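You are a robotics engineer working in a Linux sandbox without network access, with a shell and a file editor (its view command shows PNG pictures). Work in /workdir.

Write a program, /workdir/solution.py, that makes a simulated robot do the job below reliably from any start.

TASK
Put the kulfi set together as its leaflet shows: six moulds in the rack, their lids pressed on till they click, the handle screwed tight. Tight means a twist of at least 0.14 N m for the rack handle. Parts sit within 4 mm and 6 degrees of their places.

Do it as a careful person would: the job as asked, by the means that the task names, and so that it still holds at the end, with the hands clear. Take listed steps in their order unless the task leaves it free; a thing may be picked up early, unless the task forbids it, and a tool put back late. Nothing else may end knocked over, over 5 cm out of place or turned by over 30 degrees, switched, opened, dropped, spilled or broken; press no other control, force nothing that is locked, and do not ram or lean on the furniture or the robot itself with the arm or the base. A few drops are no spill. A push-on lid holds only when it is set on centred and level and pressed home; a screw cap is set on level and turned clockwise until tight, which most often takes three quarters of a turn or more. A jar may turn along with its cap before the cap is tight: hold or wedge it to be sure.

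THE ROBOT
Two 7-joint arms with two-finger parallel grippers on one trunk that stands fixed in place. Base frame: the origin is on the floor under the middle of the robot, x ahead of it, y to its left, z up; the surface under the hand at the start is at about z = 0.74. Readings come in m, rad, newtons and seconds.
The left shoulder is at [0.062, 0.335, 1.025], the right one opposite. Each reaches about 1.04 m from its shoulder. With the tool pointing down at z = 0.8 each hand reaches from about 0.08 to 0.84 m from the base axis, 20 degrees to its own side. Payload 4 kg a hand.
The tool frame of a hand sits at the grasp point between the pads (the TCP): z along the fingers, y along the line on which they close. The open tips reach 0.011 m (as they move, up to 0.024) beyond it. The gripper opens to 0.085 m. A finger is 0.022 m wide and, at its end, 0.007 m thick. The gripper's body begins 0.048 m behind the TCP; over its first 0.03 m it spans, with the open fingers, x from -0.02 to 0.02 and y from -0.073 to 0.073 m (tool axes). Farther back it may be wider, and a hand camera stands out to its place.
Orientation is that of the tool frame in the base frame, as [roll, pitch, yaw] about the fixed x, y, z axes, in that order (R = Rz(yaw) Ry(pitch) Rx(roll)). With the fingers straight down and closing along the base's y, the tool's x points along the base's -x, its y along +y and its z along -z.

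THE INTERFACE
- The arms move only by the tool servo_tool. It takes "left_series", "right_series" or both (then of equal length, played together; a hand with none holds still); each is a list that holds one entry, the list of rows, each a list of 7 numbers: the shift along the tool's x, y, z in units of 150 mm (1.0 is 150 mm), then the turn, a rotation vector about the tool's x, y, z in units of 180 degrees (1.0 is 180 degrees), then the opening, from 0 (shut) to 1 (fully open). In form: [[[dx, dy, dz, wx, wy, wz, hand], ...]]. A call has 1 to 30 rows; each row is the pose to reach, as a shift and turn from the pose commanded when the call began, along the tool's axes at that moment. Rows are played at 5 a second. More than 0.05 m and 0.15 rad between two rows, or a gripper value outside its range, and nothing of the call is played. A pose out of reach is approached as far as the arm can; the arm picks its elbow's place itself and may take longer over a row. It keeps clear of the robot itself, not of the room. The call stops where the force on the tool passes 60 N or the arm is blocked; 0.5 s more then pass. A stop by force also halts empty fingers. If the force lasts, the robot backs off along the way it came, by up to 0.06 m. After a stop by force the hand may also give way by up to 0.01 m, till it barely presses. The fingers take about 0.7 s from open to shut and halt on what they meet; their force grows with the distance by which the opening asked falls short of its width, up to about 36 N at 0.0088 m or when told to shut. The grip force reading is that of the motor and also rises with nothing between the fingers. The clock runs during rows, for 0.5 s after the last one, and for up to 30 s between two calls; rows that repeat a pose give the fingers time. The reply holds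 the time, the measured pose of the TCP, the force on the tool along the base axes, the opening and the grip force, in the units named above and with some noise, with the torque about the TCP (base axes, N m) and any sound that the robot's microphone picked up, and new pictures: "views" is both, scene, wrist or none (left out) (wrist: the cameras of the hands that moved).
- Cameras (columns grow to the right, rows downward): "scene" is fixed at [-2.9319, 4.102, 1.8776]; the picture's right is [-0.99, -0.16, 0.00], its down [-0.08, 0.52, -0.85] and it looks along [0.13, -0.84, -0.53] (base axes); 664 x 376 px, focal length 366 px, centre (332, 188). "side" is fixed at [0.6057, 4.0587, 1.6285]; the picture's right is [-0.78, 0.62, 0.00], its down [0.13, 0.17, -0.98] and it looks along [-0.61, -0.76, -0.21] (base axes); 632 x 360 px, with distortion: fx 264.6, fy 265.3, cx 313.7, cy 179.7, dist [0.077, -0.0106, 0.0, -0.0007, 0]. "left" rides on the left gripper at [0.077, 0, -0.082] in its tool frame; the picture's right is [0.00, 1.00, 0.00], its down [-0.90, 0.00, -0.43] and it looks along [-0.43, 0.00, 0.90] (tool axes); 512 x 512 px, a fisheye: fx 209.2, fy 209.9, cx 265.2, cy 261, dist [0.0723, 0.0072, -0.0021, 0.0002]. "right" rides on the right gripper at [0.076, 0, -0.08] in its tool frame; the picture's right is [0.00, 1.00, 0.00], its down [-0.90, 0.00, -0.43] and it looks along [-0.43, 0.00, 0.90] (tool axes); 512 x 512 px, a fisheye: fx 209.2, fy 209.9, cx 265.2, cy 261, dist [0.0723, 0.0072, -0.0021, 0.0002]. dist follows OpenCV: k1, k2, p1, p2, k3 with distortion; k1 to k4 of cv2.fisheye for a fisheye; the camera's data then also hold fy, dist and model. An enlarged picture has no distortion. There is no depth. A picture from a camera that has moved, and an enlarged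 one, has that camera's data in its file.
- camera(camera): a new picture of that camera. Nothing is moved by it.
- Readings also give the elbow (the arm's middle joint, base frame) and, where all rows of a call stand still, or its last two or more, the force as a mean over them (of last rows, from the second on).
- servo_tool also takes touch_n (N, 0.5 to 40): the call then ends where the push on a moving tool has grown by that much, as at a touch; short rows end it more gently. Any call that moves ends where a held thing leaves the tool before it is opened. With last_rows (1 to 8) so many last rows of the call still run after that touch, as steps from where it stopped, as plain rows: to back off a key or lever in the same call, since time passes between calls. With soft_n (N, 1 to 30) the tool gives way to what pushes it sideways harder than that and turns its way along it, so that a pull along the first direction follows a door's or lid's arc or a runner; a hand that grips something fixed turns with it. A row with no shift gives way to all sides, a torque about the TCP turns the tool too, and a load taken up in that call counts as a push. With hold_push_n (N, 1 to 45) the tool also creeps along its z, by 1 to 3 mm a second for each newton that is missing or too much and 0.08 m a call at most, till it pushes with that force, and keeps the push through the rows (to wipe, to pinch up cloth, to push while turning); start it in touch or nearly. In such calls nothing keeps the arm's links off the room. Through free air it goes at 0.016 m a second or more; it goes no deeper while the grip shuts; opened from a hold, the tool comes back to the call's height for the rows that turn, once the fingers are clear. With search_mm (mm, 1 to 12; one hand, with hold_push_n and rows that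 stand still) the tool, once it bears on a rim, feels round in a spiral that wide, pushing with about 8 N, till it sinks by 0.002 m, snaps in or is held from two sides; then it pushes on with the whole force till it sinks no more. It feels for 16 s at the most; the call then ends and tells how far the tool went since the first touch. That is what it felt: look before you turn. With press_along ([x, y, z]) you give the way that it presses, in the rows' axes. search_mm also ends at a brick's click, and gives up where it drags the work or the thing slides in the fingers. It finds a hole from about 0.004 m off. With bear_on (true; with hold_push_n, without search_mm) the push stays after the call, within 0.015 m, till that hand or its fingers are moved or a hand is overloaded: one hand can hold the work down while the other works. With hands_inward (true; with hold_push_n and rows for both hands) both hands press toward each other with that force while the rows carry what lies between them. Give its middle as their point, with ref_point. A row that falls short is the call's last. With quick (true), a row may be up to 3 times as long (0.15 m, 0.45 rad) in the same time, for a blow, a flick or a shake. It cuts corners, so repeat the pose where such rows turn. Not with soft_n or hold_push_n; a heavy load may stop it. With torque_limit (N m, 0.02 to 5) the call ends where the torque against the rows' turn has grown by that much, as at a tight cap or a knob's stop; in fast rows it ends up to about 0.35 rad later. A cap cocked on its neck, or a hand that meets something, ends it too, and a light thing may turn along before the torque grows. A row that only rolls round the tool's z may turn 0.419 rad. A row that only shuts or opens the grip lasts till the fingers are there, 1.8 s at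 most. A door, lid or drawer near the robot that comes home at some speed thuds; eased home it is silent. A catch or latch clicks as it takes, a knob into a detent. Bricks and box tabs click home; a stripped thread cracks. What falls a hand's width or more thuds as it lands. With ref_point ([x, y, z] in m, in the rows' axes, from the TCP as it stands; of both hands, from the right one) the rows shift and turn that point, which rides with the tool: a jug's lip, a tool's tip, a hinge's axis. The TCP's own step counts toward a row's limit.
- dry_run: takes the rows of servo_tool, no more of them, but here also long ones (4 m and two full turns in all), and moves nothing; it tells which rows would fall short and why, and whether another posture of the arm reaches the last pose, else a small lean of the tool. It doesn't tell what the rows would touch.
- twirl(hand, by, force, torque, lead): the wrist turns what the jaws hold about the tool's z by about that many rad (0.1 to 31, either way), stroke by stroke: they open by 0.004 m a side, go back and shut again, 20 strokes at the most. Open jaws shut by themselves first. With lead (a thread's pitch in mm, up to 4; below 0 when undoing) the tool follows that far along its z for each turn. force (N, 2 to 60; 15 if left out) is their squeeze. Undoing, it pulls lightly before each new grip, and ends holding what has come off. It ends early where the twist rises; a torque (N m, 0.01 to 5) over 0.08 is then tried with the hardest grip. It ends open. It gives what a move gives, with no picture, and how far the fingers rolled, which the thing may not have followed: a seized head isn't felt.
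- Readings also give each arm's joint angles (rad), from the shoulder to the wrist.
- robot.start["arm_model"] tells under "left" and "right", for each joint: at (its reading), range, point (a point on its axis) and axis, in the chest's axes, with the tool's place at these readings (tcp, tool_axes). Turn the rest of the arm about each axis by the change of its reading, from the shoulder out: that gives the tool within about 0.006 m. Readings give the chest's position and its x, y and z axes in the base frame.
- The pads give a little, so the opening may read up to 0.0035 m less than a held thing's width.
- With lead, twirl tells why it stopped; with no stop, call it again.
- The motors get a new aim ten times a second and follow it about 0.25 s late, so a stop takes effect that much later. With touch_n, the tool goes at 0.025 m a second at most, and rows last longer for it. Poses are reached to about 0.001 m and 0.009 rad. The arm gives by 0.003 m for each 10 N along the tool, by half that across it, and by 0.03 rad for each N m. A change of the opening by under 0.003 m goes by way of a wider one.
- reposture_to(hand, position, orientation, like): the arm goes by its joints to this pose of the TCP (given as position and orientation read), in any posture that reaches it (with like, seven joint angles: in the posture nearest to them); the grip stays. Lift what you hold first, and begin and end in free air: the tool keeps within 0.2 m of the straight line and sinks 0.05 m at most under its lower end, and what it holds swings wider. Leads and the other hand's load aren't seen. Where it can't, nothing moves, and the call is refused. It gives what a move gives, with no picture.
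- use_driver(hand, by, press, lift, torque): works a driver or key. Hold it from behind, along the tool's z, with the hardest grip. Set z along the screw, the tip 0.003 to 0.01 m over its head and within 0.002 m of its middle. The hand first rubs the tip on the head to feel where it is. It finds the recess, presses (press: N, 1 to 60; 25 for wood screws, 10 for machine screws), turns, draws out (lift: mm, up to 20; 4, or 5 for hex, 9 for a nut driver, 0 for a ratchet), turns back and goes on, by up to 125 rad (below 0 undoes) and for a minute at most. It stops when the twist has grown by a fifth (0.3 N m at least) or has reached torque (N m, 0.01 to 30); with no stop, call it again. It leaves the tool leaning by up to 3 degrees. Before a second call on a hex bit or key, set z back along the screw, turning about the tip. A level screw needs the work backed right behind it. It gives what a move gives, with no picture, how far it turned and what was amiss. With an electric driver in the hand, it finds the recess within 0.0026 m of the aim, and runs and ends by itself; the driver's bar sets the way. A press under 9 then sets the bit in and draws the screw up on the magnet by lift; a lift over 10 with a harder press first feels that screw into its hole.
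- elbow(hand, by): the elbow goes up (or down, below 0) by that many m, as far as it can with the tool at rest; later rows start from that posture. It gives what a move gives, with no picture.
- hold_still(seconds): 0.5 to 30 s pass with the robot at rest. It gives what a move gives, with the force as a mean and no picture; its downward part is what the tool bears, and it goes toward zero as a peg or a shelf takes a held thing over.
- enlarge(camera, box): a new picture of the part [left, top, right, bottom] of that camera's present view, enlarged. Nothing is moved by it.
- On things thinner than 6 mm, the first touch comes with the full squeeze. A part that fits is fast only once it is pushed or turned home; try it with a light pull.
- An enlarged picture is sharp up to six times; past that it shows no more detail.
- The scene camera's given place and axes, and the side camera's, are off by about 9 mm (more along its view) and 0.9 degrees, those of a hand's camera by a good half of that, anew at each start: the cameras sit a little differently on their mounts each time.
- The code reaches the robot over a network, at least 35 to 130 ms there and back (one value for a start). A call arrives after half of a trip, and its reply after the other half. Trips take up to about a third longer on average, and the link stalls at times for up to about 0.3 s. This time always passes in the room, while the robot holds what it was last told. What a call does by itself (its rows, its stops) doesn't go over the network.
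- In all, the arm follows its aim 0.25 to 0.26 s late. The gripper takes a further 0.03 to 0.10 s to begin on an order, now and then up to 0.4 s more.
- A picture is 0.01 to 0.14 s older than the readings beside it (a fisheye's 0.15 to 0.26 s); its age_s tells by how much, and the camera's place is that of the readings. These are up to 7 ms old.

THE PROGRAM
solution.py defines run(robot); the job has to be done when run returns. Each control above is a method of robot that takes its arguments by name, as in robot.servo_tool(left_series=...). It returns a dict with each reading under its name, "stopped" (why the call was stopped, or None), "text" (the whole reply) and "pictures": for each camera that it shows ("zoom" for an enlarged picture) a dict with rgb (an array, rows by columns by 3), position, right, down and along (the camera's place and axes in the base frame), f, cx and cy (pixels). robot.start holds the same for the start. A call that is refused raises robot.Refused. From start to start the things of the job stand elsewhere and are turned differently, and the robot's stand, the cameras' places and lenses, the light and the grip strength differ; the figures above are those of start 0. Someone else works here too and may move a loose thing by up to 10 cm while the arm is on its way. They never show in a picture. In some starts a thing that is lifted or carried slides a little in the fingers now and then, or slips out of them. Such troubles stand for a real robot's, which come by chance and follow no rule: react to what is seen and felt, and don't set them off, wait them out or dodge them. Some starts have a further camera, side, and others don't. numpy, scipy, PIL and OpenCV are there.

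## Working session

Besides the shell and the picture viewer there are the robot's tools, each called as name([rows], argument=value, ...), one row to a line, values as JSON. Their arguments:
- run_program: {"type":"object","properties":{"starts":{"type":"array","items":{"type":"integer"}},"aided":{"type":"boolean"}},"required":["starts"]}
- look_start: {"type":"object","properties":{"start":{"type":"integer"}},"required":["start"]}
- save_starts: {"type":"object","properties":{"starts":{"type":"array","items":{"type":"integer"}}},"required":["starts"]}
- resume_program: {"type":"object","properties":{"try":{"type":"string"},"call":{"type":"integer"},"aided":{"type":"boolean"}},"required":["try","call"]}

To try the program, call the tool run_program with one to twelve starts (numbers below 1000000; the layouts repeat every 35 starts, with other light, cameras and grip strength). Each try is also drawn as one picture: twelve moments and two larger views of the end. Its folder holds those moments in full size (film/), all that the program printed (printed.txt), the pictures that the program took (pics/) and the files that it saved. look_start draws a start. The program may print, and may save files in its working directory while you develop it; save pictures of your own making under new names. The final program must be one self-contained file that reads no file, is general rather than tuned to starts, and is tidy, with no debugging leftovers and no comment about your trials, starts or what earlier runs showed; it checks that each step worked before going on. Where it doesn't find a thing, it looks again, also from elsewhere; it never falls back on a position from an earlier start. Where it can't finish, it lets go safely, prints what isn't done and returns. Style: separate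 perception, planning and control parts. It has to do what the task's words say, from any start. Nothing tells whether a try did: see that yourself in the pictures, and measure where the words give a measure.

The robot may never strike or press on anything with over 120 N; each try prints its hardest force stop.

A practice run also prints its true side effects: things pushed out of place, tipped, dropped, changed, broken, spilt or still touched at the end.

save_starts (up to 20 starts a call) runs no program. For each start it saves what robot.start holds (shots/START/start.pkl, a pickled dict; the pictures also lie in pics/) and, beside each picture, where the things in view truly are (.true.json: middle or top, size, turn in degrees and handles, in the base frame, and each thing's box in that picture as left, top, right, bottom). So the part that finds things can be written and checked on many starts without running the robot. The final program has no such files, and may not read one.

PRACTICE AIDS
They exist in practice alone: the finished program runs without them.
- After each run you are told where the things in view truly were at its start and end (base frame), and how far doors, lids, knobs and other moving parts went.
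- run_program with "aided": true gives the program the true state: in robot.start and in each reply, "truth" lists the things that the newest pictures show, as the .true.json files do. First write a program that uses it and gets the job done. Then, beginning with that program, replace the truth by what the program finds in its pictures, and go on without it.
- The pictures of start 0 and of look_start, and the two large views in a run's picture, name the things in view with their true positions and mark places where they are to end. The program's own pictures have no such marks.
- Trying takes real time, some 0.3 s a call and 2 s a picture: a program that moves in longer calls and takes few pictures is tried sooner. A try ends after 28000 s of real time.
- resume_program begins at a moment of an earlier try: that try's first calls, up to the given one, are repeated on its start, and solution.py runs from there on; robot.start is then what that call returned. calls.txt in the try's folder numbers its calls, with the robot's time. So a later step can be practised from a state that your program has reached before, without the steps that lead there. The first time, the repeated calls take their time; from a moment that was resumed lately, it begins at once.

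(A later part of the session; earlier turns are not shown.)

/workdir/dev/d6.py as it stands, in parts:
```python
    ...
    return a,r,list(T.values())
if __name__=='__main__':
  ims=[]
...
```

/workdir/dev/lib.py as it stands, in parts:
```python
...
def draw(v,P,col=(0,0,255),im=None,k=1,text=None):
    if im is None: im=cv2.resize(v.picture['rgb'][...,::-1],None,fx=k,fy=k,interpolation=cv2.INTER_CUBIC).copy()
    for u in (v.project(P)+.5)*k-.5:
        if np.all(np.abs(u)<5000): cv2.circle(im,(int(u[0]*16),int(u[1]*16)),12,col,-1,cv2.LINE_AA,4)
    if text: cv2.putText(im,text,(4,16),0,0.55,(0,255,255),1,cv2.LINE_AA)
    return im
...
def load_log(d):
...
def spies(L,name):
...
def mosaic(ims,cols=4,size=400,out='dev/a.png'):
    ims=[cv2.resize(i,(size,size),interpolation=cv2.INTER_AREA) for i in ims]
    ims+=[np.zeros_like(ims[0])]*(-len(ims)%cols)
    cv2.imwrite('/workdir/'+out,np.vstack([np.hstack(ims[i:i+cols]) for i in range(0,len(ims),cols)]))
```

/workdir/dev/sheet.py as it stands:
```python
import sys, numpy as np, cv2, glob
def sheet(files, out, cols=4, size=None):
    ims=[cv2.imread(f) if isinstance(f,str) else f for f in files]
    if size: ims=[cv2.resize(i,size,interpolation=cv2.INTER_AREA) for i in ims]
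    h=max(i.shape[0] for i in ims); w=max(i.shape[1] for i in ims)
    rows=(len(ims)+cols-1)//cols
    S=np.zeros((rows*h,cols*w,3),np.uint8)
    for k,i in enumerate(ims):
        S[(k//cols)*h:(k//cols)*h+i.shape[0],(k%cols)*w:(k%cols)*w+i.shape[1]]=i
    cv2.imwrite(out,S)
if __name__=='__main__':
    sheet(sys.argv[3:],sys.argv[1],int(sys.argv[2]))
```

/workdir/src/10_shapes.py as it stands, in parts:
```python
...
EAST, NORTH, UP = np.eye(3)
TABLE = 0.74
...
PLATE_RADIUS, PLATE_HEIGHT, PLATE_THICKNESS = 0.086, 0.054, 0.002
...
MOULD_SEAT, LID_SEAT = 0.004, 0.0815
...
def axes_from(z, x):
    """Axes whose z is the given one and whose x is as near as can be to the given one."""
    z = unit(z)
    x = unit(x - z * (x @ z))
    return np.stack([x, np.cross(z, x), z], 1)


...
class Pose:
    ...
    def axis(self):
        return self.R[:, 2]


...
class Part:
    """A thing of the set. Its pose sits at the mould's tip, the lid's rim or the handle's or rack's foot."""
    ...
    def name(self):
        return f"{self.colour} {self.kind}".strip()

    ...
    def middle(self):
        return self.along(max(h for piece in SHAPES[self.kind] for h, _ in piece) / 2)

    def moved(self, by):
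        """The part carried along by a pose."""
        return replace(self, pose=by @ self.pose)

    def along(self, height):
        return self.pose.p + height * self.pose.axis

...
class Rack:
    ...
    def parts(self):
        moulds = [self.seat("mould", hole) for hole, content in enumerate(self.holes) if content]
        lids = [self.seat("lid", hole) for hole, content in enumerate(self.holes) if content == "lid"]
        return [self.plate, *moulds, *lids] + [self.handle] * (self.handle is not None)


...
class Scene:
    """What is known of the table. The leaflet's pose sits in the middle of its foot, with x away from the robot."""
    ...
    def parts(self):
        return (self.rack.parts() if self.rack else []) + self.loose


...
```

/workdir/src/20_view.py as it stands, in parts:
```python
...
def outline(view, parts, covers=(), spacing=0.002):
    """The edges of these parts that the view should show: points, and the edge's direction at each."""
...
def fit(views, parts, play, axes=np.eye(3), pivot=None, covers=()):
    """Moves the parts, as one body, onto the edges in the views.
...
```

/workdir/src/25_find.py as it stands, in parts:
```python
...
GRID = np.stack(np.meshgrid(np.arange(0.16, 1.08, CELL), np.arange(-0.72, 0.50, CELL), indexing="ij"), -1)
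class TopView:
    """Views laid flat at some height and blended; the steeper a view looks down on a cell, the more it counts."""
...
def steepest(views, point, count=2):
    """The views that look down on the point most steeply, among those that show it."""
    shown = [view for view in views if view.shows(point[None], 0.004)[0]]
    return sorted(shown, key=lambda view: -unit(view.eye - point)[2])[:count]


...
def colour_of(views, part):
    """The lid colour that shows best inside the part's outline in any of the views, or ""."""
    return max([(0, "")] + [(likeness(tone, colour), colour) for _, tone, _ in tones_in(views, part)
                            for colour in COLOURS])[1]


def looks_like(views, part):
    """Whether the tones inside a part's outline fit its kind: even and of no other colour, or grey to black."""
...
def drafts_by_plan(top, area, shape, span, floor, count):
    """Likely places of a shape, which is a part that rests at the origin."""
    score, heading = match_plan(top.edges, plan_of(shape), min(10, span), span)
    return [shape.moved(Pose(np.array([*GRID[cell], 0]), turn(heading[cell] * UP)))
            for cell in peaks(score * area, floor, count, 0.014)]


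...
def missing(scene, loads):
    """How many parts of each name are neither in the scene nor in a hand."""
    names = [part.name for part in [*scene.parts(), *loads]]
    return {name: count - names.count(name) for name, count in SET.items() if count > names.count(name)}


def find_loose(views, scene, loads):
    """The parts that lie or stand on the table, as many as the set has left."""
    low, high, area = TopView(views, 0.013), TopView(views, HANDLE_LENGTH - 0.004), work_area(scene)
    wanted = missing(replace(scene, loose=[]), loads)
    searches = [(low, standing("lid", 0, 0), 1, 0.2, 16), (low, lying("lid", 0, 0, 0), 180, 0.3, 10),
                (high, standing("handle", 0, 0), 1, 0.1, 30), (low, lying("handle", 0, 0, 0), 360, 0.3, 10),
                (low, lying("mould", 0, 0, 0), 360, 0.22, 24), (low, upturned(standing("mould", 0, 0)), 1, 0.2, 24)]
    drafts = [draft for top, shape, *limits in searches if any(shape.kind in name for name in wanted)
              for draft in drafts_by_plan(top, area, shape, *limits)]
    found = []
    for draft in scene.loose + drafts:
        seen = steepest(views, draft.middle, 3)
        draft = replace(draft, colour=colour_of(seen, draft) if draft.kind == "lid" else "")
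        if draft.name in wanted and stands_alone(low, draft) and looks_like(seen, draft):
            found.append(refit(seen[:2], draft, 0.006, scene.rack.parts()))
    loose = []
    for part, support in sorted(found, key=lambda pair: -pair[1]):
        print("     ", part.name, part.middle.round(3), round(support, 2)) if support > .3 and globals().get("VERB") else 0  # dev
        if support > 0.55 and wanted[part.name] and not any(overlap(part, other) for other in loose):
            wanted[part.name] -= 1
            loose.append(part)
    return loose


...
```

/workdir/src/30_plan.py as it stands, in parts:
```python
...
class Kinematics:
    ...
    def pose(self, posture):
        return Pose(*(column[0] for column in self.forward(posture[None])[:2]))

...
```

run_program(starts=[37,40,41,44])

```text
start 37: the program ran to its end; ended at 1589 s after 769 calls; force stops 0; side effects: none; picture: runs/018_start37/film.png
truly, at the start (base frame, m): kulfi rack middle [0.534, -0.128, 0.773], turned -98.0 degrees; kulfi mould middle [0.463, 0.033, 0.752], turned -178.0 degrees; kulfi mould middle [0.522, -0.29, 0.752], turned -36.0 degrees; kulfi mould middle [0.566, 0.045, 0.752], turned -178.0 degrees; kulfi mould middle [0.608, -0.338, 0.752], turned -19.0 degrees; kulfi mould middle [0.72, 0.05, 0.752], turned 163.0 degrees; kulfi mould middle [0.692, -0.329, 0.752], turned -39.0 degrees; green mould lid middle [0.789, -0.053, 0.747], turned -49.0 degrees; yellow mould lid middle [0.791, -0.325, 0.747], turned -169.0 degrees; pink mould lid middle [0.581, 0.156, 0.747], turned -136.0 degrees; green mould lid middle [0.431, -0.399, 0.747], turned 178.0 degrees; yellow mould lid middle [0.339, 0.105, 0.747], turned 101.0 degrees; pink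 mould lid middle [0.716, -0.069, 0.747], turned 14.0 degrees; rack handle middle [0.808, 0.065, 0.783], turned -11.0 degrees; pan support middle [0.595, 0.38, 0.766], turned -90.0 degrees
truly, at the end (base frame, m): kulfi rack middle [0.538, -0.131, 0.773], turned -99.0 degrees; kulfi mould middle [0.529, -0.188, 0.787], turned 4.0 degrees; kulfi mould middle [0.584, -0.167, 0.787], turned 65.0 degrees; kulfi mould middle [0.548, -0.073, 0.787], turned -84.0 degrees; kulfi mould middle [0.493, -0.093, 0.787], turned -45.0 degrees; kulfi mould middle [0.593, -0.11, 0.787], turned -84.0 degrees; kulfi mould middle [0.484, -0.152, 0.787], turned -39.0 degrees; green mould lid middle [0.529, -0.188, 0.829], turned -88.0 degrees; yellow mould lid middle [0.584, -0.167, 0.829], turned -119.0 degrees; pink mould lid middle [0.593, -0.11, 0.829], turned -144.0 degrees; green mould lid middle [0.548, -0.073, 0.829], turned -160.0 degrees; yellow mould lid middle [0.493, -0.093, 0.829], turned 60.0 degrees; pink mould lid middle [0.484, -0.152, 0.829], turned 71.0 degrees; rack handle middle [0.538, -0.131, 0.837], turned -41.0 degrees; pan support middle [0.595, 0.38, 0.766], turned -90.0 degrees
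83]), ('pink lid', [0.737, -0.156, 0.747])] 2
left picks pink lid at [ 0.737 -0.156  0.747] slant 132 tilt 0.0 cost 7.72
   part 0.85 [ 1.5 -0.2  0. ]
   load 0.91 [-0.5 -0.1  0.4] [ 0.1 -0.1  0.1]
   put down at [0.454 0.051 0.774] 6.59
left picks pink lid at [0.44  0.04  0.762] slant 45 tilt 0.0 cost 3.29
   part 0.82 [ 3.8 -0.3  0. ]
   load 0.84 [-1.5 -0.  -1.2] [-0.3 -0.  -0.3]
   rack 0.79 [-0.1  0.1  0. ] 0.5
   seat mould 2 0.67 [ 0.4 -0.1 -0.1]
   load 0.81 [0.7 0.  0. ] [0.1 0.1 0.1]
   press True [-0.8 -0.6 -0.2] [-0.3  1.   4.9]
   seat lid 2 0.82 [ 0.3 -0.9 -0.1]
left picks handle at [0.809 0.065 0.783] slant 20 tilt 0.0 cost 0.82
   part 0.96 [-1.   0.2  0. ]
   load 0.86 [-0.1  0.6  0.5] [-0.1 -0.7 -0. ]
CHAOS drops handle [0.753 0.048 0.907]
Looking again, since the handle slipped out of the left hand.
   rack quality 0.2 0.82
   rack 0.86 [-0.3  0.7  0. ] 0.3
   hole 0 0.27 0.9 'lid';   hole 1 0.37 0.85 'lid';   hole 2 0.22 0.83 'lid';   hole 3 0.25 0.86 'lid';   hole 4 0.37 0.84 'lid';   hole 5 0.27 0.91 'lid';   handle 0.07 False
   survey -0.49199999999999977 [ 0.5339 -0.1275  0.74  ] [('handle', [0.755, 0.048, 0.783])] 26
left picks handle at [0.755 0.048 0.783] slant 10 tilt 0.0 cost 0.9
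   part 0.88 [-1.6  0.2  0. ]
   load 0.9 [-0.4  0.2 -0.1] [-0.2  0.2 -0. ]
   rack 0.88 [ 0.2 -0.3  0. ] 0.2
   load 0.82 [-0.  -0.4  0.6] [-0.  0. -0.]
   stud [-1.  -1.6  3.7] [-0.8  0.4 -0.4]
   search [ 2.6 -1.4 -0.4] [1.3 0.5 1.9]
   seat handle None 0.8 [-0.1 -0.1 -0.2]
   rack 0.83 [ 4.4 -2.   0. ] 0.5
   hold left [-0.6 -1.7 -0.7] [-2.7  2.6 10.9] [-0.4517 -0.7996 -0.3956] [-0.   1.6 -1.1  0.7  0.   1.4  1.8]
   stroke (0, array([-0.5  ,  0.866,  0.   ]), np.float64(3.0000000000000004)) [ 0.4  0.5 -0.   1.3  0.   1.3  0.1]
   rack 0.71 [ 0.1 -0.4  0. ] 0.7
   turn 1.31 1.31 left 2.9 3 twist -0.026 [ 0.8  0.2 -0.4]
   turn 1.35 1.34 left 2.86 2 twist 0.117 [ 1.1 -0.2  2.7]
   turn 1.39 1.39 left 2.82 1 twist 0.14 [ 0.9 -0.2 -0.2]
   turn 1.43 1.42 left 2.78 0 twist 0.157 [ 0.9 -0.4  2.4]
   turn 1.47 1.47 left 2.74 0 twist 0.126 [-1.8  2.   3.8]
   turn 1.51 1.51 left 2.7 0 twist 0.184 [1.  1.8 2.3]
   turn 1.55 1.55 left 2.66 0 twist 0.19 [1.1 2.  2.2]
   turn 1.59 1.59 left 2.62 0 twist 0.204 [1.3 2.4 0.8]
   turn 1.63 1.63 left 2.58 0 twist 0.207 [-0.1  3.   2.1]
   turn 1.67 1.67 left 2.54 0 twist 0.187 [0.6 1.  2.9]
   turn 1.71 1.71 left 2.5 0 twist 0.297 [1.7 1.7 2.2]
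Done; the handle was tightened with 0.30 N m.
real 2077 s, cpu 318 s

start 40: the program ran to its end; ended at 1434 s after 541 calls; force stops 0; side effects: none; picture: runs/018_start40/film.png
truly, at the start (base frame, m): kulfi rack middle [0.62, -0.173, 0.773], turned -88.0 degrees; kulfi mould middle [0.449, -0.014, 0.752], turned 175.0 degrees; kulfi mould middle [0.485, -0.38, 0.752], turned -32.0 degrees; kulfi mould middle [0.575, 0.018, 0.752], turned 153.0 degrees; kulfi mould middle [0.6, -0.361, 0.752], turned 7.0 degrees; kulfi mould middle [0.66, -0.009, 0.752], turned 169.0 degrees; kulfi mould middle [0.692, -0.399, 0.752], turned -10.0 degrees; green mould lid middle [0.67, 0.086, 0.747], turned 169.0 degrees; yellow mould lid middle [0.763, -0.319, 0.747], turned -6.0 degrees; pink mould lid middle [0.773, -0.118, 0.747], turned 76.0 degrees; green mould lid middle [0.423, -0.18, 0.747], turned 34.0 degrees; yellow mould lid middle [0.487, 0.076, 0.747], turned -5.0 degrees; pink mould lid middle [0.618, -0.485, 0.747], turned 92.0 degrees; rack handle middle [0.399, -0.383, 0.783], turned 46.0 degrees; crown cover middle [0.715, 0.205, 0.747], turned -90.0 degrees; pan support middle [0.595, 0.33, 0.766], turned -90.0 degrees
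truly, at the end (base frame, m): kulfi rack middle [0.62, -0.173, 0.773], turned -88.0 degrees; kulfi mould middle [0.667, -0.142, 0.787], turned -72.0 degrees; kulfi mould middle [0.569, -0.147, 0.787], turned -42.0 degrees; kulfi mould middle [0.648, -0.078, 0.752], turned 93.0 degrees; kulfi mould middle [0.618, -0.115, 0.787], turned -59.0 degrees; kulfi mould middle [0.671, -0.201, 0.787], turned 139.0 degrees; kulfi mould middle [0.623, -0.231, 0.787], turned 62.0 degrees; green mould lid middle [0.67, 0.086, 0.747], turned 169.0 degrees; yellow mould lid middle [0.763, -0.319, 0.747], turned -6.0 degrees; pink mould lid middle [0.773, -0.118, 0.747], turned 76.0 degrees; green mould lid middle [0.423, -0.18, 0.747], turned 34.0 degrees; yellow mould lid middle [0.487, 0.076, 0.747], turned -5.0 degrees; pink mould lid middle [0.618, -0.485, 0.747], turned 92.0 degrees; rack handle middle [0.399, -0.383, 0.783], turned 46.0 degrees; pan support middle [0.595, 0.33, 0.766], turned -90.0 degrees
8, 0.747]), ('pink lid', [0.619, -0.484, 0.747]), ('yellow lid', [0.488, 0.077, 0.747]), ('green lid', [0.67, 0.087, 0.747]), ('pink lid', [0.773, -0.117, 0.747]), ('yellow lid', [0.764, -0.318, 0.747]), ('mould', [0.648, -0.077, 0.752])] 68
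Looking again, since no mould is within reach.
   rack quality 0.36 0.75
   rack 0.86 [-0.3  0.3  0. ] 0.2
   hole 0 0.79 0.31 'mould';   hole 1 0.81 0.25 'mould';   hole 2 0.23 0.19 '';   hole 3 0.69 0.35 'mould';   hole 4 0.76 0.25 'mould';   hole 5 0.86 0.21 'mould';   handle 0.14 False
   further {}
   survey -0.5419999999999998 [ 0.6198 -0.1726  0.74  ] [('yellow lid', [0.488, 0.077, 0.747]), ('green lid', [0.424, -0.18, 0.747]), ('pink lid', [0.619, -0.484, 0.747]), ('yellow lid', [0.763, -0.318, 0.747]), ('handle', [0.399, -0.382, 0.783]), ('mould', [0.648, -0.077, 0.752]), ('green lid', [0.67, 0.087, 0.747]), ('pink lid', [0.772, -0.117, 0.747])] 60
Looking again, since no mould is within reach.
   rack quality 0.36 0.75
   rack 0.88 [-0.4  0.2  0. ] 0.1
   hole 0 0.83 0.31 'mould';   hole 1 0.77 0.22 'mould';   hole 2 0.17 0.11 '';   hole 3 0.68 0.24 'mould';   hole 4 0.82 0.29 'mould';   hole 5 0.82 0.12 'mould';   handle 0.12 False
   further {}
   survey -0.5399999999999998 [ 0.6197 -0.1728  0.74  ] [('yellow lid', [0.488, 0.076, 0.747]), ('handle', [0.399, -0.382, 0.783]), ('green lid', [0.424, -0.18, 0.747]), ('pink lid', [0.619, -0.484, 0.747]), ('mould', [0.648, -0.077, 0.752]), ('green lid', [0.668, 0.085, 0.747]), ('yellow lid', [0.763, -0.319, 0.747]), ('pink lid', [0.772, -0.117, 0.747])] 58
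Looking again, since no mould is within reach.
   rack quality 0.36 0.73
   rack 0.86 [-0.1  0.1  0. ] 0.0
   hole 0 0.84 0.32 'mould';   hole 1 0.73 0.33 'mould';   hole 2 0.21 0.16 '';   hole 3 0.72 0.31 'mould';   hole 4 0.73 0.27 'mould';   hole 5 0.93 0.26 'mould';   handle 0.09 False
   further {}
   survey -0.5399999999999998 [ 0.6199 -0.1728  0.74  ] [('handle', [0.399, -0.383, 0.783]), ('green lid', [0.424, -0.18, 0.747]), ('pink lid', [0.619, -0.484, 0.747]), ('yellow lid', [0.488, 0.076, 0.747]), ('yellow lid', [0.763, -0.319, 0.747]), ('mould', [0.649, -0.077, 0.752]), ('green lid', [0.67, 0.087, 0.747]), ('pink lid', [0.773, -0.117, 0.747])] 76
Looking again, since no mould is within reach.
Not done: put a mould in; put a green lid on; put a green lid on; put a yellow lid on; put a yellow lid on; put a pink lid on; put a pink lid on; put the handle on; screw the handle tight.
real 1826 s, cpu 607 s

start 41: the program ran to its end; ended at 2663 s after 1077 calls; force stops 0; side effects: none; picture: runs/018_start41/film.png
truly, at the start (base frame, m): kulfi rack middle [0.499, -0.181, 0.773], turned -91.0 degrees; kulfi mould middle [0.434, -0.022, 0.752], turned -166.0 degrees; kulfi mould middle [0.474, -0.36, 0.752], turned -23.0 degrees; kulfi mould middle [0.537, 0.011, 0.752], turned 152.0 degrees; kulfi mould middle [0.574, -0.386, 0.752], turned 4.0 degrees; kulfi mould middle [0.615, 0.008, 0.752], turned 135.0 degrees; kulfi mould middle [0.663, -0.359, 0.752], turned -22.0 degrees; green mould lid middle [0.445, 0.201, 0.747], turned 26.0 degrees; yellow mould lid middle [0.786, -0.456, 0.747], turned 159.0 degrees; pink mould lid middle [0.767, 0.007, 0.747], turned -129.0 degrees; green mould lid middle [0.41, -0.517, 0.747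], turned -23.0 degrees; yellow mould lid middle [0.779, -0.162, 0.747], turned 139.0 degrees; pink mould lid middle [0.677, -0.244, 0.747], turned -39.0 degrees; rack handle middle [0.768, -0.384, 0.783], turned -61.0 degrees; pan support middle [0.595, 0.33, 0.766], turned -90.0 degrees; crown cover middle [0.715, 0.205, 0.747], turned -90.0 degrees
truly, at the end (base frame, m): kulfi rack middle [0.499, -0.181, 0.773], turned -91.0 degrees; kulfi mould middle [0.5, -0.124, 0.787], turned -93.0 degrees; kulfi mould middle [0.45, -0.152, 0.787], turned -76.0 degrees; kulfi mould middle [0.499, -0.241, 0.787], turned -32.0 degrees; kulfi mould middle [0.447, -0.209, 0.787], turned 136.0 degrees; kulfi mould middle [0.551, -0.153, 0.787], turned -80.0 degrees; kulfi mould middle [0.548, -0.211, 0.787], turned 100.0 degrees; green mould lid middle [0.5, -0.124, 0.829], turned 11.0 degrees; yellow mould lid middle [0.45, -0.152, 0.829], turned -97.0 degrees; pink mould lid middle [0.443, -0.209, 0.83], turned 101.0 degrees; green mould lid middle [0.502, -0.244, 0.83], turned -35.0 degrees; yellow mould lid middle [0.548, -0.211, 0.829], turned -165.0 degrees; pink mould lid middle [0.551, -0.153, 0.829], turned -86.0 degrees; rack handle middle [0.492, -0.194, 0.827], turned 129.0 degrees; pan support middle [0.595, 0.33, 0.766], turned -90.0 degrees
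lid';   hole 3 0.22 0.2 'lid';   hole 4 0.35 0.85 'lid';   hole 5 0.26 0.88 'lid';   handle 0.24 True
   further {'mould': 1, 'green lid': 1, 'handle': 1}
   survey -0.5399999999999998 [ 0.4991 -0.1812  0.74  ] [('mould', [0.953, 0.409, 0.752])] 188
Looking again, since no mould is within reach.
   rack quality 0.26 0.7
   rack 0.65 [ 0.2 -0.   0. ] 0.3
   hole 0 0.26 0.89 'lid';   hole 1 0.28 0.83 'lid';   hole 2 0.19 0.63 'lid';   hole 3 0.27 0.37 '';   hole 4 0.29 0.91 'lid';   hole 5 0.27 0.9 'lid';   handle 0.16 False
   further {'green lid': 1, 'handle': 1}
   survey -0.5419999999999998 [ 0.499  -0.1812  0.74  ] [('mould', [0.951, 0.408, 0.752])] 236
Looking again, since no mould is within reach.
   rack quality 0.28 0.65
   rack 0.56 [-0.3  0.4  0. ] 0.0
   hole 0 0.27 0.9 'lid';   hole 1 0.35 0.84 'lid';   hole 2 0.18 0.72 'lid';   hole 3 0.22 0.28 '';   hole 4 0.28 0.83 'lid';   hole 5 0.27 0.88 'lid';   handle 0.23 False
   further {'green lid': 1, 'handle': 1}
   survey -0.5419999999999998 [ 0.4991 -0.1813  0.74  ] [('mould', [0.961, 0.408, 0.752])] 196
Looking again, since no mould is within reach.
   rack quality 0.29 0.61
   rack 0.69 [0.5 0.4 0. ] 0.1
   hole 0 0.33 0.9 'lid';   hole 1 0.28 0.82 'lid';   hole 2 0.23 0.26 'lid';   hole 3 0.27 0.24 '';   hole 4 0.25 0.88 'lid';   hole 5 0.26 0.9 'lid';   handle 0.15 False
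   further {'mould': 2, 'green lid': 1, 'pink lid': 1, 'handle': 1}
   survey -0.5439999999999998 [ 0.4992 -0.1813  0.74  ] [('mould', [0.951, 0.403, 0.752])] 178
Looking again, since no mould is within reach.
   rack quality 0.25 0.66
   rack 0.56 [0.2 0.3 0. ] 0.1
   hole 0 0.31 0.89 'lid';   hole 1 0.33 0.86 'lid';   hole 2 0.33 0.71 '';   hole 3 0.24 0.22 '';   hole 4 0.31 0.82 'lid';   hole 5 0.29 0.9 'lid';   handle 0.24 False
   further {'mould': 1, 'green lid': 1, 'handle': 1}
   survey -0.5399999999999998 [ 0.4992 -0.1812  0.74  ] [] 2
Looking again, since no mould is to be seen.
   rack quality 0.28 0.72
   rack 0.54 [-0.7  0.4  0. ] 0.1
   hole 0 0.3 0.88 'lid';   hole 1 0.29 0.91 'lid';   hole 2 0.23 0.74 'lid';   hole 3 0.19 0.2 '';   hole 4 0.27 0.9 'lid';   hole 5 0.26 0.89 'lid';   handle 0.22 False
   further {'green lid': 1, 'handle': 1}
   survey -0.5399999999999998 [ 0.4993 -0.1812  0.74  ] [('mould', [1.007, 0.4, 0.752])] 132
Looking again, since no mould is within reach.
Not done: put a mould in; put a green lid on; press a pink lid home; put the handle on; screw the handle tight.
real 3105 s, cpu 994 s

start 44: the program ran to its end; ended at 1521 s after 590 calls; force stops 0; side effects: none; picture: runs/018_start44/film.png
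truly, at the start (base frame, m): kulfi rack middle [0.567, -0.182, 0.773], turned 74.0 degrees; kulfi mould middle [0.489, -0.006, 0.752], turned 134.0 degrees; kulfi mould middle [0.506, -0.386, 0.752], turned -37.0 degrees; kulfi mould middle [0.615, -0.01, 0.752], turned 174.0 degrees; kulfi mould middle [0.618, -0.351, 0.752], turned -33.0 degrees; kulfi mould middle [0.706, -0.004, 0.752], turned 168.0 degrees; kulfi mould middle [0.728, -0.34, 0.752], turned -32.0 degrees; green mould lid middle [0.729, -0.131, 0.747], turned 29.0 degrees; yellow mould lid middle [0.733, -0.21, 0.747], turned 22.0 degrees; pink mould lid middle [0.478, 0.142, 0.747], turned 164.0 degrees; green mould lid middle [0.416, -0.355, 0.747], turned -49.0 degrees; yellow mould lid middle [0.692, 0.11, 0.747], turned -106.0 degrees; pink mould lid middle [0.737, -0.473, 0.747], turned -119.0 degrees; rack handle middle [0.802, -0.382, 0.783], turned -70.0 degrees; pan support middle [0.595, 0.33, 0.766], turned -90.0 degrees; crown cover middle [0.715, 0.205, 0.747], turned -90.0 degrees
truly, at the end (base frame, m): kulfi rack middle [0.567, -0.182, 0.773], turned 74.0 degrees; kulfi mould middle [0.623, -0.166, 0.787], turned -75.0 degrees; kulfi mould middle [0.525, -0.139, 0.787], turned -45.0 degrees; kulfi mould middle [0.583, -0.127, 0.787], turned -88.0 degrees; kulfi mould middle [0.607, -0.222, 0.787], turned 61.0 degrees; kulfi mould middle [0.501, -0.173, 0.806], turned 108.0 degrees; kulfi mould middle [0.551, -0.239, 0.787], turned -30.0 degrees; green mould lid middle [0.729, -0.131, 0.747], turned 29.0 degrees; yellow mould lid middle [0.733, -0.21, 0.747], turned 22.0 degrees; pink mould lid middle [0.478, 0.142, 0.747], turned 164.0 degrees; green mould lid middle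 [0.416, -0.355, 0.747], turned -49.0 degrees; yellow mould lid middle [0.692, 0.11, 0.747], turned -106.0 degrees; pink mould lid middle [0.737, -0.473, 0.747], turned -119.0 degrees; rack handle middle [0.802, -0.382, 0.783], turned -70.0 degrees; pan support middle [0.595, 0.33, 0.766], turned -90.0 degrees
0.417, -0.354, 0.747]), ('yellow lid', [0.733, -0.209, 0.747]), ('mould', [1.014, 0.435, 0.752])] 160
Looking again, since no mould is within reach.
   rack quality 0.3 0.62
   rack 0.79 [0.4 0.2 0. ] 1.0
   hole 0 0.9 0.19 'mould';   hole 1 0.48 0.31 'mould';   hole 2 0.18 0.17 '';   hole 3 0.71 0.37 'mould';   hole 4 0.82 0.22 'mould';   hole 5 0.78 0.34 'mould';   handle 0.14 False
   further {'mould': 1}
   survey -0.5399999999999998 [ 0.5667 -0.1815  0.74  ] [('handle', [0.802, -0.382, 0.783]), ('green lid', [0.729, -0.131, 0.747]), ('yellow lid', [0.733, -0.21, 0.747]), ('pink lid', [0.739, -0.472, 0.747]), ('yellow lid', [0.693, 0.11, 0.747]), ('green lid', [0.416, -0.354, 0.747]), ('pink lid', [0.477, 0.143, 0.747]), ('mould', [0.897, -0.311, 0.752])] 146
Looking again, since no mould is within reach.
   rack quality 0.27 0.67
   rack 0.83 [0.2 0.  0. ] 0.6
   hole 0 0.89 0.13 'mould';   hole 1 0.3 0.28 'mould';   hole 2 0.15 0.2 '';   hole 3 0.82 0.23 'mould';   hole 4 0.91 0.2 'mould';   hole 5 0.88 0.27 'mould';   handle 0.14 False
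   further {'mould': 1}
   survey -0.5399999999999998 [ 0.5667 -0.1816  0.74  ] [('handle', [0.802, -0.382, 0.783]), ('green lid', [0.729, -0.129, 0.747]), ('yellow lid', [0.693, 0.11, 0.747]), ('green lid', [0.416, -0.353, 0.747]), ('pink lid', [0.738, -0.473, 0.747]), ('yellow lid', [0.733, -0.208, 0.747]), ('pink lid', [0.477, 0.143, 0.747])] 124
Looking again, since no mould is to be seen.
   rack quality 0.28 0.62
   rack 0.74 [ 0.4 -0.2  0. ] 1.2
   hole 0 0.87 0.24 'mould';   hole 1 0.39 0.34 '';   hole 2 0.24 0.21 '';   hole 3 0.72 0.28 'mould';   hole 4 0.75 0.26 'mould';   hole 5 0.87 0.3 'mould';   handle 0.12 False
   further {'mould': 2}
   survey -0.5459999999999998 [ 0.5667 -0.1818  0.74  ] [('handle', [0.802, -0.382, 0.783]), ('yellow lid', [0.692, 0.111, 0.747]), ('pink lid', [0.739, -0.474, 0.747]), ('green lid', [0.729, -0.131, 0.747]), ('green lid', [0.416, -0.354, 0.747]), ('yellow lid', [0.733, -0.21, 0.747]), ('pink lid', [0.478, 0.142, 0.747]), ('mould', [1.014, 0.427, 0.752]), ('mould', [0.716, 0.205, 0.783])] 266
right picks mould at [0.716 0.205 0.783] slant 132 tilt 0.0 cost 7.95
   part 0.26 [-3.9  2.3  0. ]
Looking again, since the mould is no longer where it was.
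Not done: put a mould in; put a mould in; put a green lid on; put a green lid on; put a yellow lid on; put a yellow lid on; put a pink lid on; put a pink lid on; put the handle on; screw the handle tight.
real 1928 s, cpu 600 s
```

```bash
cd /workdir && for s in 37 40 41 44; do echo == $s; grep -n "CHAOS\|Looking again\|didn't\|search\|put down\|refused" runs/018_start$s/printed.txt | cut -c1-120 | head -24; done; cat > dev/g4.py <<'EOF'
from lib import *
ims=[]
for s in (40,41,44):
    L=load_log(f'018_start{s}')
    R=spies(L,'refit_rack'); V=[a[0][0] for a,r in R if 'dist' not in a[0][0].picture]
    ims+=[v.picture['rgb'][...,::-1] for v in V[-2:]]
mosaic(ims,3,480)
EOF
cd dev && python g4.py
```

```text
== 37
40:CHAOS drops mould [ 0.601 -0.325  0.876]
41:Looking again, since the mould slipped out of the right hand.
102:Looking again, since the left fingers shut to 0.000 m, which doesn't fit the pink lid.
110:CHAOS drops pink lid [ 0.652 -0.137  0.901]
111:Looking again, since the pink lid slipped out of the right hand.
119:   put down at [0.454 0.051 0.774] 6.59
131:CHAOS drops handle [0.753 0.048 0.907]
132:Looking again, since the handle slipped out of the left hand.
143:   search [ 2.6 -1.4 -0.4] [1.3 0.5 1.9]
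== 40
9:CHAOS drops mould [ 0.502 -0.087  0.911]
10:Looking again, since the mould slipped out of the left hand.
46:   put down at [ 0.454 -0.027  0.772] 6.56
54:Looking again, since no mould is within reach.
59:Looking again, since no mould is within reach.
64:Looking again, since no mould is within reach.
70:Looking again, since no mould is within reach.
76:Looking again, since no mould is within reach.
82:Looking again, since no mould is within reach.
88:Looking again, since no mould is within reach.
94:Looking again, since no mould is within reach.
== 41
16:CHAOS drops mould [ 0.577 -0.063  1.012]
17:Looking again, since the mould slipped out of the left hand.
24:Looking again, since the mould is no longer where it was.
54:   put down at [0.384 0.001 0.776] 7.22
62:Looking again, since no mould is within reach.
70:Looking again, since the mould slipped out of the right hand.
75:Looking again, since no mould is within reach.
83:Looking again, since the mould slipped out of the right hand.
139:CHAOS drops pink lid [ 0.577 -0.122  0.888]
140:Looking again, since the pink lid slipped out of the left hand.
148:   put down at [0.534 0.091 0.773] 6.55
161:CHAOS drops handle [ 0.505 -0.191  0.945]
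162:Looking again, since the handle slipped out of the right hand.
176:Looking again, since no handle is to be seen in its place.
182:Looking again, since no mould is within reach.
188:Looking again, since no mould is within reach.
194:Looking again, since no mould is within reach.
200:Looking again, since no mould is within reach.
206:Looking again, since no mould is to be seen.
212:Looking again, since no mould is within reach.
== 44
16:CHAOS drops mould [ 0.526 -0.136  1.037]
17:Looking again, since the mould slipped out of the left hand.
49:The mould didn't go into its place.
53:The mould didn't go into its place.
57:The mould didn't go into its place.
58:   put down at [ 0.466 -0.001  0.777] 7.09
66:Looking again, since no mould is within reach.
71:Looking again, since no mould is within reach.
78:Looking again, since the mould is no longer where it was.
84:Looking again, since no mould is to be seen.
90:Looking again, since no mould is within reach.
96:Looking again, since no mould is within reach.
102:Looking again, since no mould is to be seen.
110:Looking again, since the mould is no longer where it was.
```

View /workdir/dev/a.png

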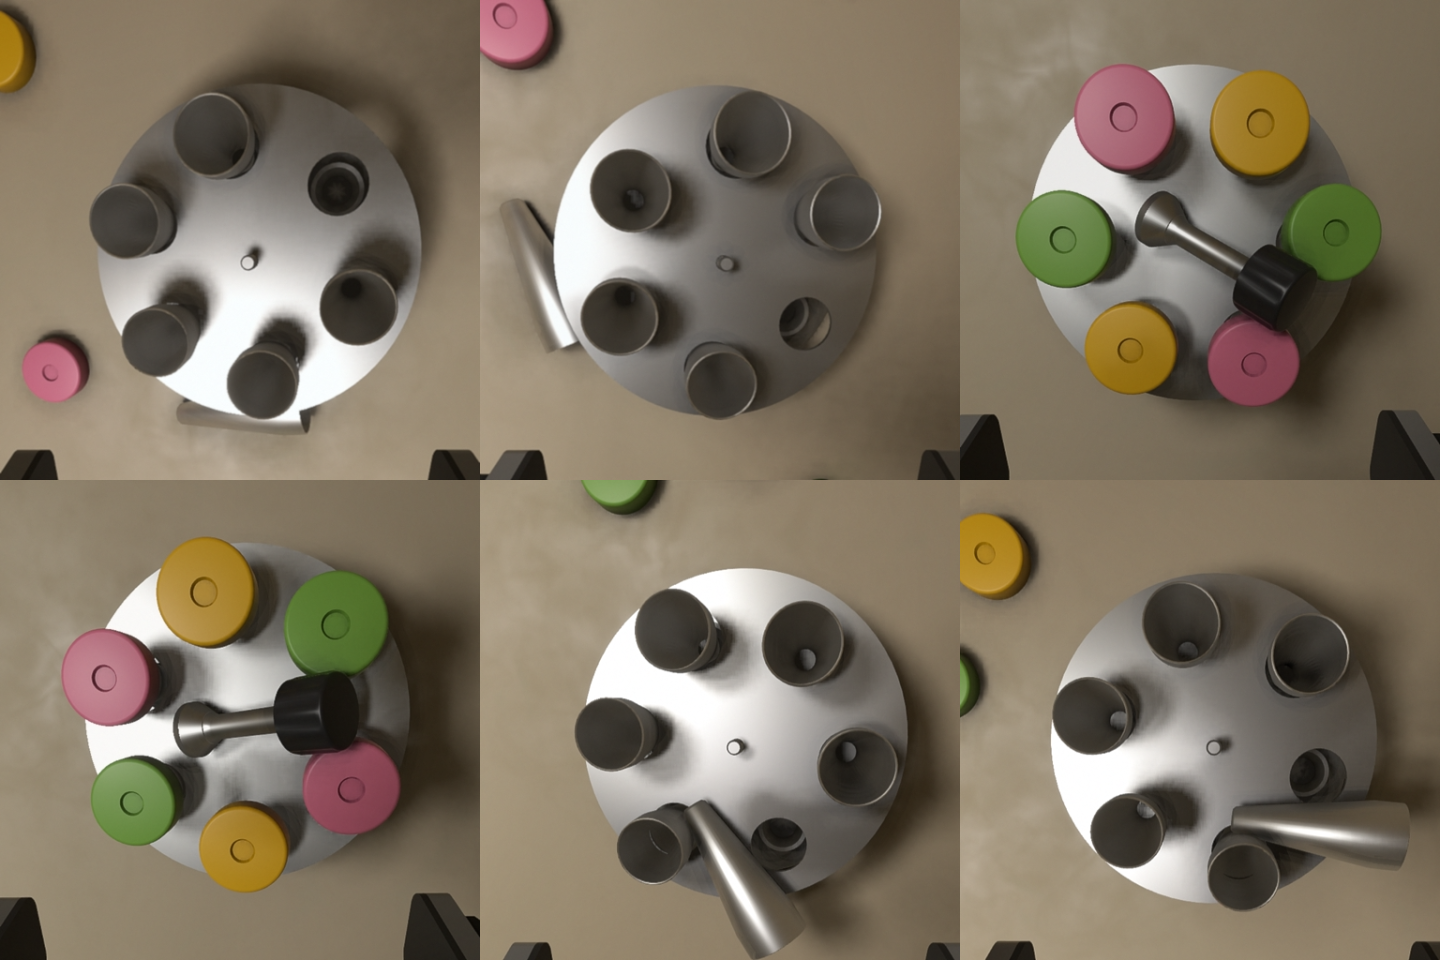

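```bash
cd /workdir && sed -n '16,26p;48,92p' runs/018_start41/printed.txt | cut -c1-330; cat dev/d2.py
```

```text
CHAOS drops mould [ 0.577 -0.063  1.012]
Looking again, since the mould slipped out of the left hand.
   rack quality 0.57 0.87
   rack 0.91 [0.7 0.4 0. ] 0.0
   hole 0 0.23 0.12 '';   hole 1 0.21 0.13 '';   hole 2 0.21 0.18 '';   hole 3 0.26 0.19 '';   hole 4 0.2 0.12 '';   hole 5 0.9 0.23 'mould';   handle 0.08 False
   survey -0.5399999999999998 [ 0.4994 -0.1812  0.74  ] [('handle', [0.767, -0.384, 0.783]), ('green lid', [0.446, 0.201, 0.747]), ('green lid', [0.41, -0.517, 0.747]), ('pink lid', [0.767, 0.007, 0.747]), ('yellow lid', [0.779, -0.162, 0.747]), ('mould', [0.435, -0.021, 0.752]), ('mould', [0.664, -0.359, 0.752]), ('mould', [0.8
left picks mould at [0.612 0.427 0.752] slant 72 tilt 0.0 cost 1.82
      near mould 0.09
Looking again, since the mould is no longer where it was.
   rack quality 0.6 0.83
   rack 0.89 [0. 1. 0.] 0.0
   in [ 0.6 -0.3 -0.2] [ 0.1 -0.5  0.7]
   seat mould 4 0.74 [ 0.4 -0.6  0.2]
right picks mould at [ 0.573 -0.385  0.752] slant 72 tilt -10.0 cost 3.58
   part 0.76 [ 0.2 -0.5  0. ]
   load 0.76 [ 2.4  0.  -0.4] [0.  0.5 0. ]
   load 0.88 [-0.3 -0.   1.7] [-0.   0.5 -0.1]
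   put down at [0.384 0.001 0.776] 7.22
right picks mould at [0.42  0.    0.752] slant 64 tilt -0.0 cost 2.21
   part 0.64 [ 1.2 -3.2  0. ]
   load 0.87 [-0.3  0.4  0.5] [-0.1 -0.3 -0.1]
   rack 0.93 [-0.5 -1.1  0. ] 0.0
   load 0.85 [ 0.2 -0.3  0.6] [-0.1  0.1 -0.1]
   in [ 0.5 -0.3  0.2] [0.1 0.  0.7]
   seat mould 2 0.92 [ 0.7 -0.8  0.1]
Looking again, since no mould is within reach.
   rack quality 0.55 0.85
   rack 0.88 [ 0. -0.  0.] 0.0
   hole 0 0.79 0.23 'mould';   hole 1 0.83 0.26 'mould';   hole 2 0.86 0.3 'mould';   hole 3 0.21 0.17 '';   hole 4 0.75 0.26 'mould';   hole 5 0.91 0.34 'mould';   handle 0.12 False
   further {'green lid': 1}
   survey -0.5399999999999998 [ 0.4992 -0.1816  0.74  ] [('handle', [0.768, -0.383, 0.783]), ('green lid', [0.446, 0.201, 0.747]), ('green lid', [0.41, -0.517, 0.747]), ('yellow lid', [0.779, -0.162, 0.747]), ('yellow lid', [0.785, -0.456, 0.747]), ('pink lid', [0.662, -0.29, 0.747]), ('pink lid', [0.767, 0.007, 0.747]), ('mould
right picks mould at [ 0.839 -0.279  0.752] slant 100 tilt -24.0 cost 8.92
   part 0.72 [0.4 0.3 0. ]
Looking again, since the mould slipped out of the right hand.
   rack quality 0.51 0.83
   rack 0.88 [ 0.2 -0.4  0. ] 0.2
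   hole 0 0.8 0.22 'mould';   hole 1 0.81 0.25 'mould';   hole 2 0.87 0.32 'mould';   hole 3 0.18 0.18 '';   hole 4 0.77 0.28 'mould';   hole 5 0.93 0.34 'mould';   handle 0.13 False
   survey -0.5419999999999998 [ 0.4991 -0.1817  0.74  ] [('green lid', [0.408, -0.52, 0.747]), ('pink lid', [0.767, 0.007, 0.747]), ('handle', [0.767, -0.384, 0.783]), ('green lid', [0.446, 0.201, 0.747]), ('pink lid', [0.662, -0.291, 0.747]), ('yellow lid', [0.78, -0.162, 0.747]), ('mould', [0.843, -0.275, 0.752]), ('yellow lid
Looking again, since no mould is within reach.
   rack quality 0.43 0.78
   rack 0.9 [0.4 0.1 0. ] 0.0
   hole 0 0.87 0.25 'mould';   hole 1 0.8 0.24 'mould';   hole 2 0.8 0.38 'mould';   hole 3 0.26 0.22 '';   hole 4 0.78 0.31 'mould';   hole 5 0.89 0.25 'mould';   handle 0.07 False
   further {}
   survey -0.5399999999999998 [ 0.4991 -0.1814  0.74  ] [('handle', [0.768, -0.384, 0.783]), ('green lid', [0.446, 0.201, 0.747]), ('green lid', [0.41, -0.517, 0.747]), ('yellow lid', [0.786, -0.456, 0.747]), ('yellow lid', [0.779, -0.162, 0.747]), ('pink lid', [0.766, 0.007, 0.747]), ('pink lid', [0.663, -0.29, 0.747]), ('mould
right picks mould at [ 0.844 -0.275  0.752] slant 100 tilt -24.0 cost 10.51
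   part 0.72 [-1.4  0.3  0. ]
Looking again, since the mould slipped out of the right hand.
   rack quality 0.53 0.85
   rack 0.88 [-0.2  0.   0. ] 0.0
   hole 0 0.81 0.24 'mould';   hole 1 0.81 0.27 'mould';   hole 2 0.85 0.31 'mould';   hole 3 0.19 0.19 '';   hole 4 0.76 0.28 'mould';   hole 5 0.92 0.34 'mould';   handle 0.15 False
   further {}
   survey -0.5399999999999998 [ 0.4992 -0.1814  0.74  ] [('handle', [0.767, -0.384, 0.783]), ('green lid', [0.445, 0.201, 0.747]), ('mould', [0.808, -0.276, 0.752]), ('green lid', [0.41, -0.517, 0.747]), ('pink lid', [0.662, -0.29, 0.747]), ('pink lid', [0.767, 0.007, 0.747]), ('yellow lid', [0.78, -0.163, 0.747]), ('yellow lid'
right picks mould at [ 0.808 -0.276  0.752] slant 56 tilt -10.0 cost 4.93
   part 0.7 [-0.7 -0.6  0. ]
   load 0.79 [0.1 0.7 0.3] [-0.3 -0.7 -0.5]
   rack 0.88 [-0.6 -0.1  0. ] 0.2
from lib import *
L=load_log(sys.argv[1]); lo,hi=int(sys.argv[2]),int(sys.argv[3])
k=0
for n,a,r in L:
    if n in('spy','start'): continue
    k+=1
    if lo<=k<=hi:
        h=a.get('hand') or a.get('camera') or ('left' if 'left_series' in a else 'right')
        if isinstance(r,str): print(k,n,'REFUSED',np.round(a.get('position'),3),np.round(a.get('like'),2))
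        elif n in ('servo_tool','reposture_to'): print(k,round(r['t'],1),n[:5],h,np.round(r[h+'_position'],4),np.round(r[h+'_joint angles'],2),r[h+'_grip_width'],r[h+'_wrist_force'],(r['stopped'] or '')[:60],r.get('heard') or '',a.get('touch_n',''))
        else: print(k,n)
```

```bash
cd /workdir && cp -r src src_018 && sed -n '161,181p' runs/018_start41/printed.txt | cut -c1-200; cat dev/o_a.txt dev/o_b.txt | grep picks | awk '{for(i=1;i<=NF;i++) if($i=="tilt") print $3, $(i+1)}' | sed 's/-//' | sort | uniq -c; cat > dev/g5.py <<'EOF'
from lib import *
def tilted(kind,slope,height):
    part=Part(kind,Pose(np.zeros(3),axes_from(np.cos(slope)*EAST+np.sin(slope)*UP,NORTH)))
    return part.moved(Pose((TABLE+height)*UP-part.middle))
def find_fallen(close,views,rack,wanted):
    over=np.linalg.norm(GRID-rack.plate.pose.p[:2],axis=2)<PLATE_RADIUS
    seen=[close,*steepest(views,rack.plate.along(LID_SEAT),3)]
    kinds={name.split()[-1] for name in wanted}; found=[]
    for height in (0.072,0.10):
        top=TopView([close],height)
        for kind,slope in product(kinds,np.radians([-30,5,30,60,90])):
            for draft in drafts_by_plan(top,over,tilted(kind,slope,height),360 if slope<1.5 else 1,0.25,2):
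                draft=replace(draft,colour=colour_of([close],draft) if kind=='lid' else '')
                if draft.name in wanted and looks_like([close],draft):
                    axes=axes_from(draft.pose.axis,UP+0.1*EAST)
                    (part,),s=fit(seen,[draft],[0.015,0.015,0.015,0.3,0.3,0],axes,covers=rack.parts())
                    s2=0
                    if s>0.35: (part,),s2=fit(seen,[part],[0.004,0.004,0.004,0.1,0.1,0],axes,covers=rack.parts())
                    if all(np.linalg.norm(part.middle-o.middle)>0.006 for o in rack.parts()): found.append((part,s2,s))
    return sorted(found,key=lambda p:-p[1])
def cases(d):
    L=load_log(d); R=[a[0][0] for a,r in spies(L,'refit_rack') if 'dist' not in a[0][0].picture]
    for (views,scene,loads),old in spies(L,'find_loose'):
        C=[v for v in R if 0<v.index-views[5].index<60]
        if C and len(views)==6: yield C[0],views,scene,loads
if __name__=='__main__':
    ims=[]
    for d,ks in (('018_start41',(-7,-6,-5)),('018_start44',(0,1,2))):
        C=list(cases(d))
        for k in ks:
            close,views,scene,loads=C[k]; t=time.time()
            rack=scene.rack if '44' in d else replace(scene.rack,holes=('lid',)*6,turned=None)
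            F=find_fallen(close,views,rack,missing(Scene(rack=rack),loads))
            print(d,k,len(F),round(time.time()-t),[(p.name,p.middle.round(3).tolist(),p.pose.axis.round(2).tolist(),round(float(s),2),round(float(s0),2)) for p,s,s0 in F[:3]])
            ims.append(draw(close,outline(close,[F[0][0]])[0]) if F else close.picture['rgb'])
    mosaic(ims,3,400)
EOF
cd dev && python g5.py
```

```text
CHAOS drops handle [ 0.505 -0.191  0.945]
Looking again, since the handle slipped out of the right hand.
   rack quality 0.34 0.72
   rack 0.89 [0.4 0.2 0. ] 0.0
   hole 0 0.31 0.9 'lid';   hole 1 0.27 0.88 'lid';   hole 2 0.23 0.9 'lid';   hole 3 0.35 0.83 'lid';   hole 4 0.29 0.86 'lid';   hole 5 0.26 0.9 'lid';   handle 0.18 False
   survey -0.5399999999999998 [ 0.4995 -0.1816  0.74  ] [('handle', [0.582, -0.387, 0.755])] 0
left picks handle at [ 0.582 -0.387  0.755] slant -56 tilt -0.0 cost 3.02
   part 0.63 [ 1. -0.  0.]
   load 0.57 [-1.8 -0.3  0.7] [ 0.2  0.  -0.3]
   load 0.64 [-1.5 -0.3  1. ] [ 1.   0.  -1.5]
   load 0.72 [ 0.3 -0.2  0.7] [ 0.2 -0.  -0.2]
   rack 0.71 [0.1 0.4 0. ] 0.6
   load 0.72 [-0.3 -0.2  0. ] [ 0.1  0.  -0.2]
   stud [-0.4  0.  -2.6] [0.2 0.3 0.3]
   seat handle None 0.12 [-0.   0.   0.1]
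Looking again, since no handle is to be seen in its place.
   rack quality 0.34 0.78
   rack 0.87 [0.2 0.6 0. ] 0.1
   hole 0 0.31 0.91 'lid';   hole 1 0.23 0.84 'lid';   hole 2 0.18 0.72 'lid';   hole 3 0.22 0.2 'lid';   hole 4 0.35 0.85 'lid';   hole 5 0.26 0.88 'lid';   handle 0.24 True
   further {'mould': 1, 'green lid': 1, 'handle': 1}
   survey -0.5399999999999998 [ 0.4991 -0.1812  0.74  ] [('mould', [0.953, 0.409, 0.752])] 188
     16 green 0.0
      8 handle 0.0
     50 mould 0.0
      6 mould 10.0
      1 mould 17.0
      1 mould 24.0
     16 pink 0.0
     16 yellow 0.0
018_start41 -7 9 42 [('handle', [0.515, -0.144, 0.806], [-0.52, -0.6, -0.61], 0.0, 0.32), ('handle', [0.527, -0.191, 0.807], [-0.91, -0.15, -0.39], 0.0, 0.18), ('handle', [0.514, -0.145, 0.808], [-0.52, -0.85, 0.1], 0.0, 0.21)]
018_start41 -6 15 48 [('handle', [0.492, -0.194, 0.827], [-0.46, -0.75, 0.49], 0.72, 0.71), ('handle', [0.492, -0.194, 0.827], [-0.46, -0.75, 0.49], 0.72, 0.72), ('handle', [0.492, -0.194, 0.827], [-0.45, -0.75, 0.48], 0.71, 0.72)]
018_start41 -5 12 46 [('handle', [0.491, -0.195, 0.826], [-0.44, -0.73, 0.53], 0.56, 0.55), ('handle', [0.491, -0.195, 0.827], [-0.44, -0.73, 0.53], 0.55, 0.56), ('handle', [0.488, -0.198, 0.823], [-0.54, -0.78, 0.3], 0.43, 0.43)]
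018_start44 0 37 113 [('mould', [0.507, -0.18, 0.805], [-0.67, -0.74, 0.1], 0.66, 0.65), ('handle', [0.631, -0.166, 0.797], [-0.21, 0.01, 0.98], 0.45, 0.44), ('handle', [0.505, -0.181, 0.805], [-0.63, -0.73, 0.25], 0.38, 0.38)]
018_start44 1 30 119 [('mould', [0.5, -0.173, 0.805], [-0.9, -0.43, 0.1], 0.65, 0.64), ('mould', [0.5, -0.173, 0.805], [-0.9, -0.43, 0.1], 0.65, 0.66), ('handle', [0.532, -0.149, 0.798], [-0.28, 0.4, 0.87], 0.58, 0.58)]
018_start44 2 22 113 [('mould', [0.5, -0.172, 0.806], [-0.9, -0.42, 0.11], 0.74, 0.74), ('mould', [0.5, -0.172, 0.806], [-0.9, -0.42, 0.11], 0.73, 0.75), ('mould', [0.503, -0.173, 0.816], [-0.9, -0.36, -0.24], 0.46, 0.45)]
```

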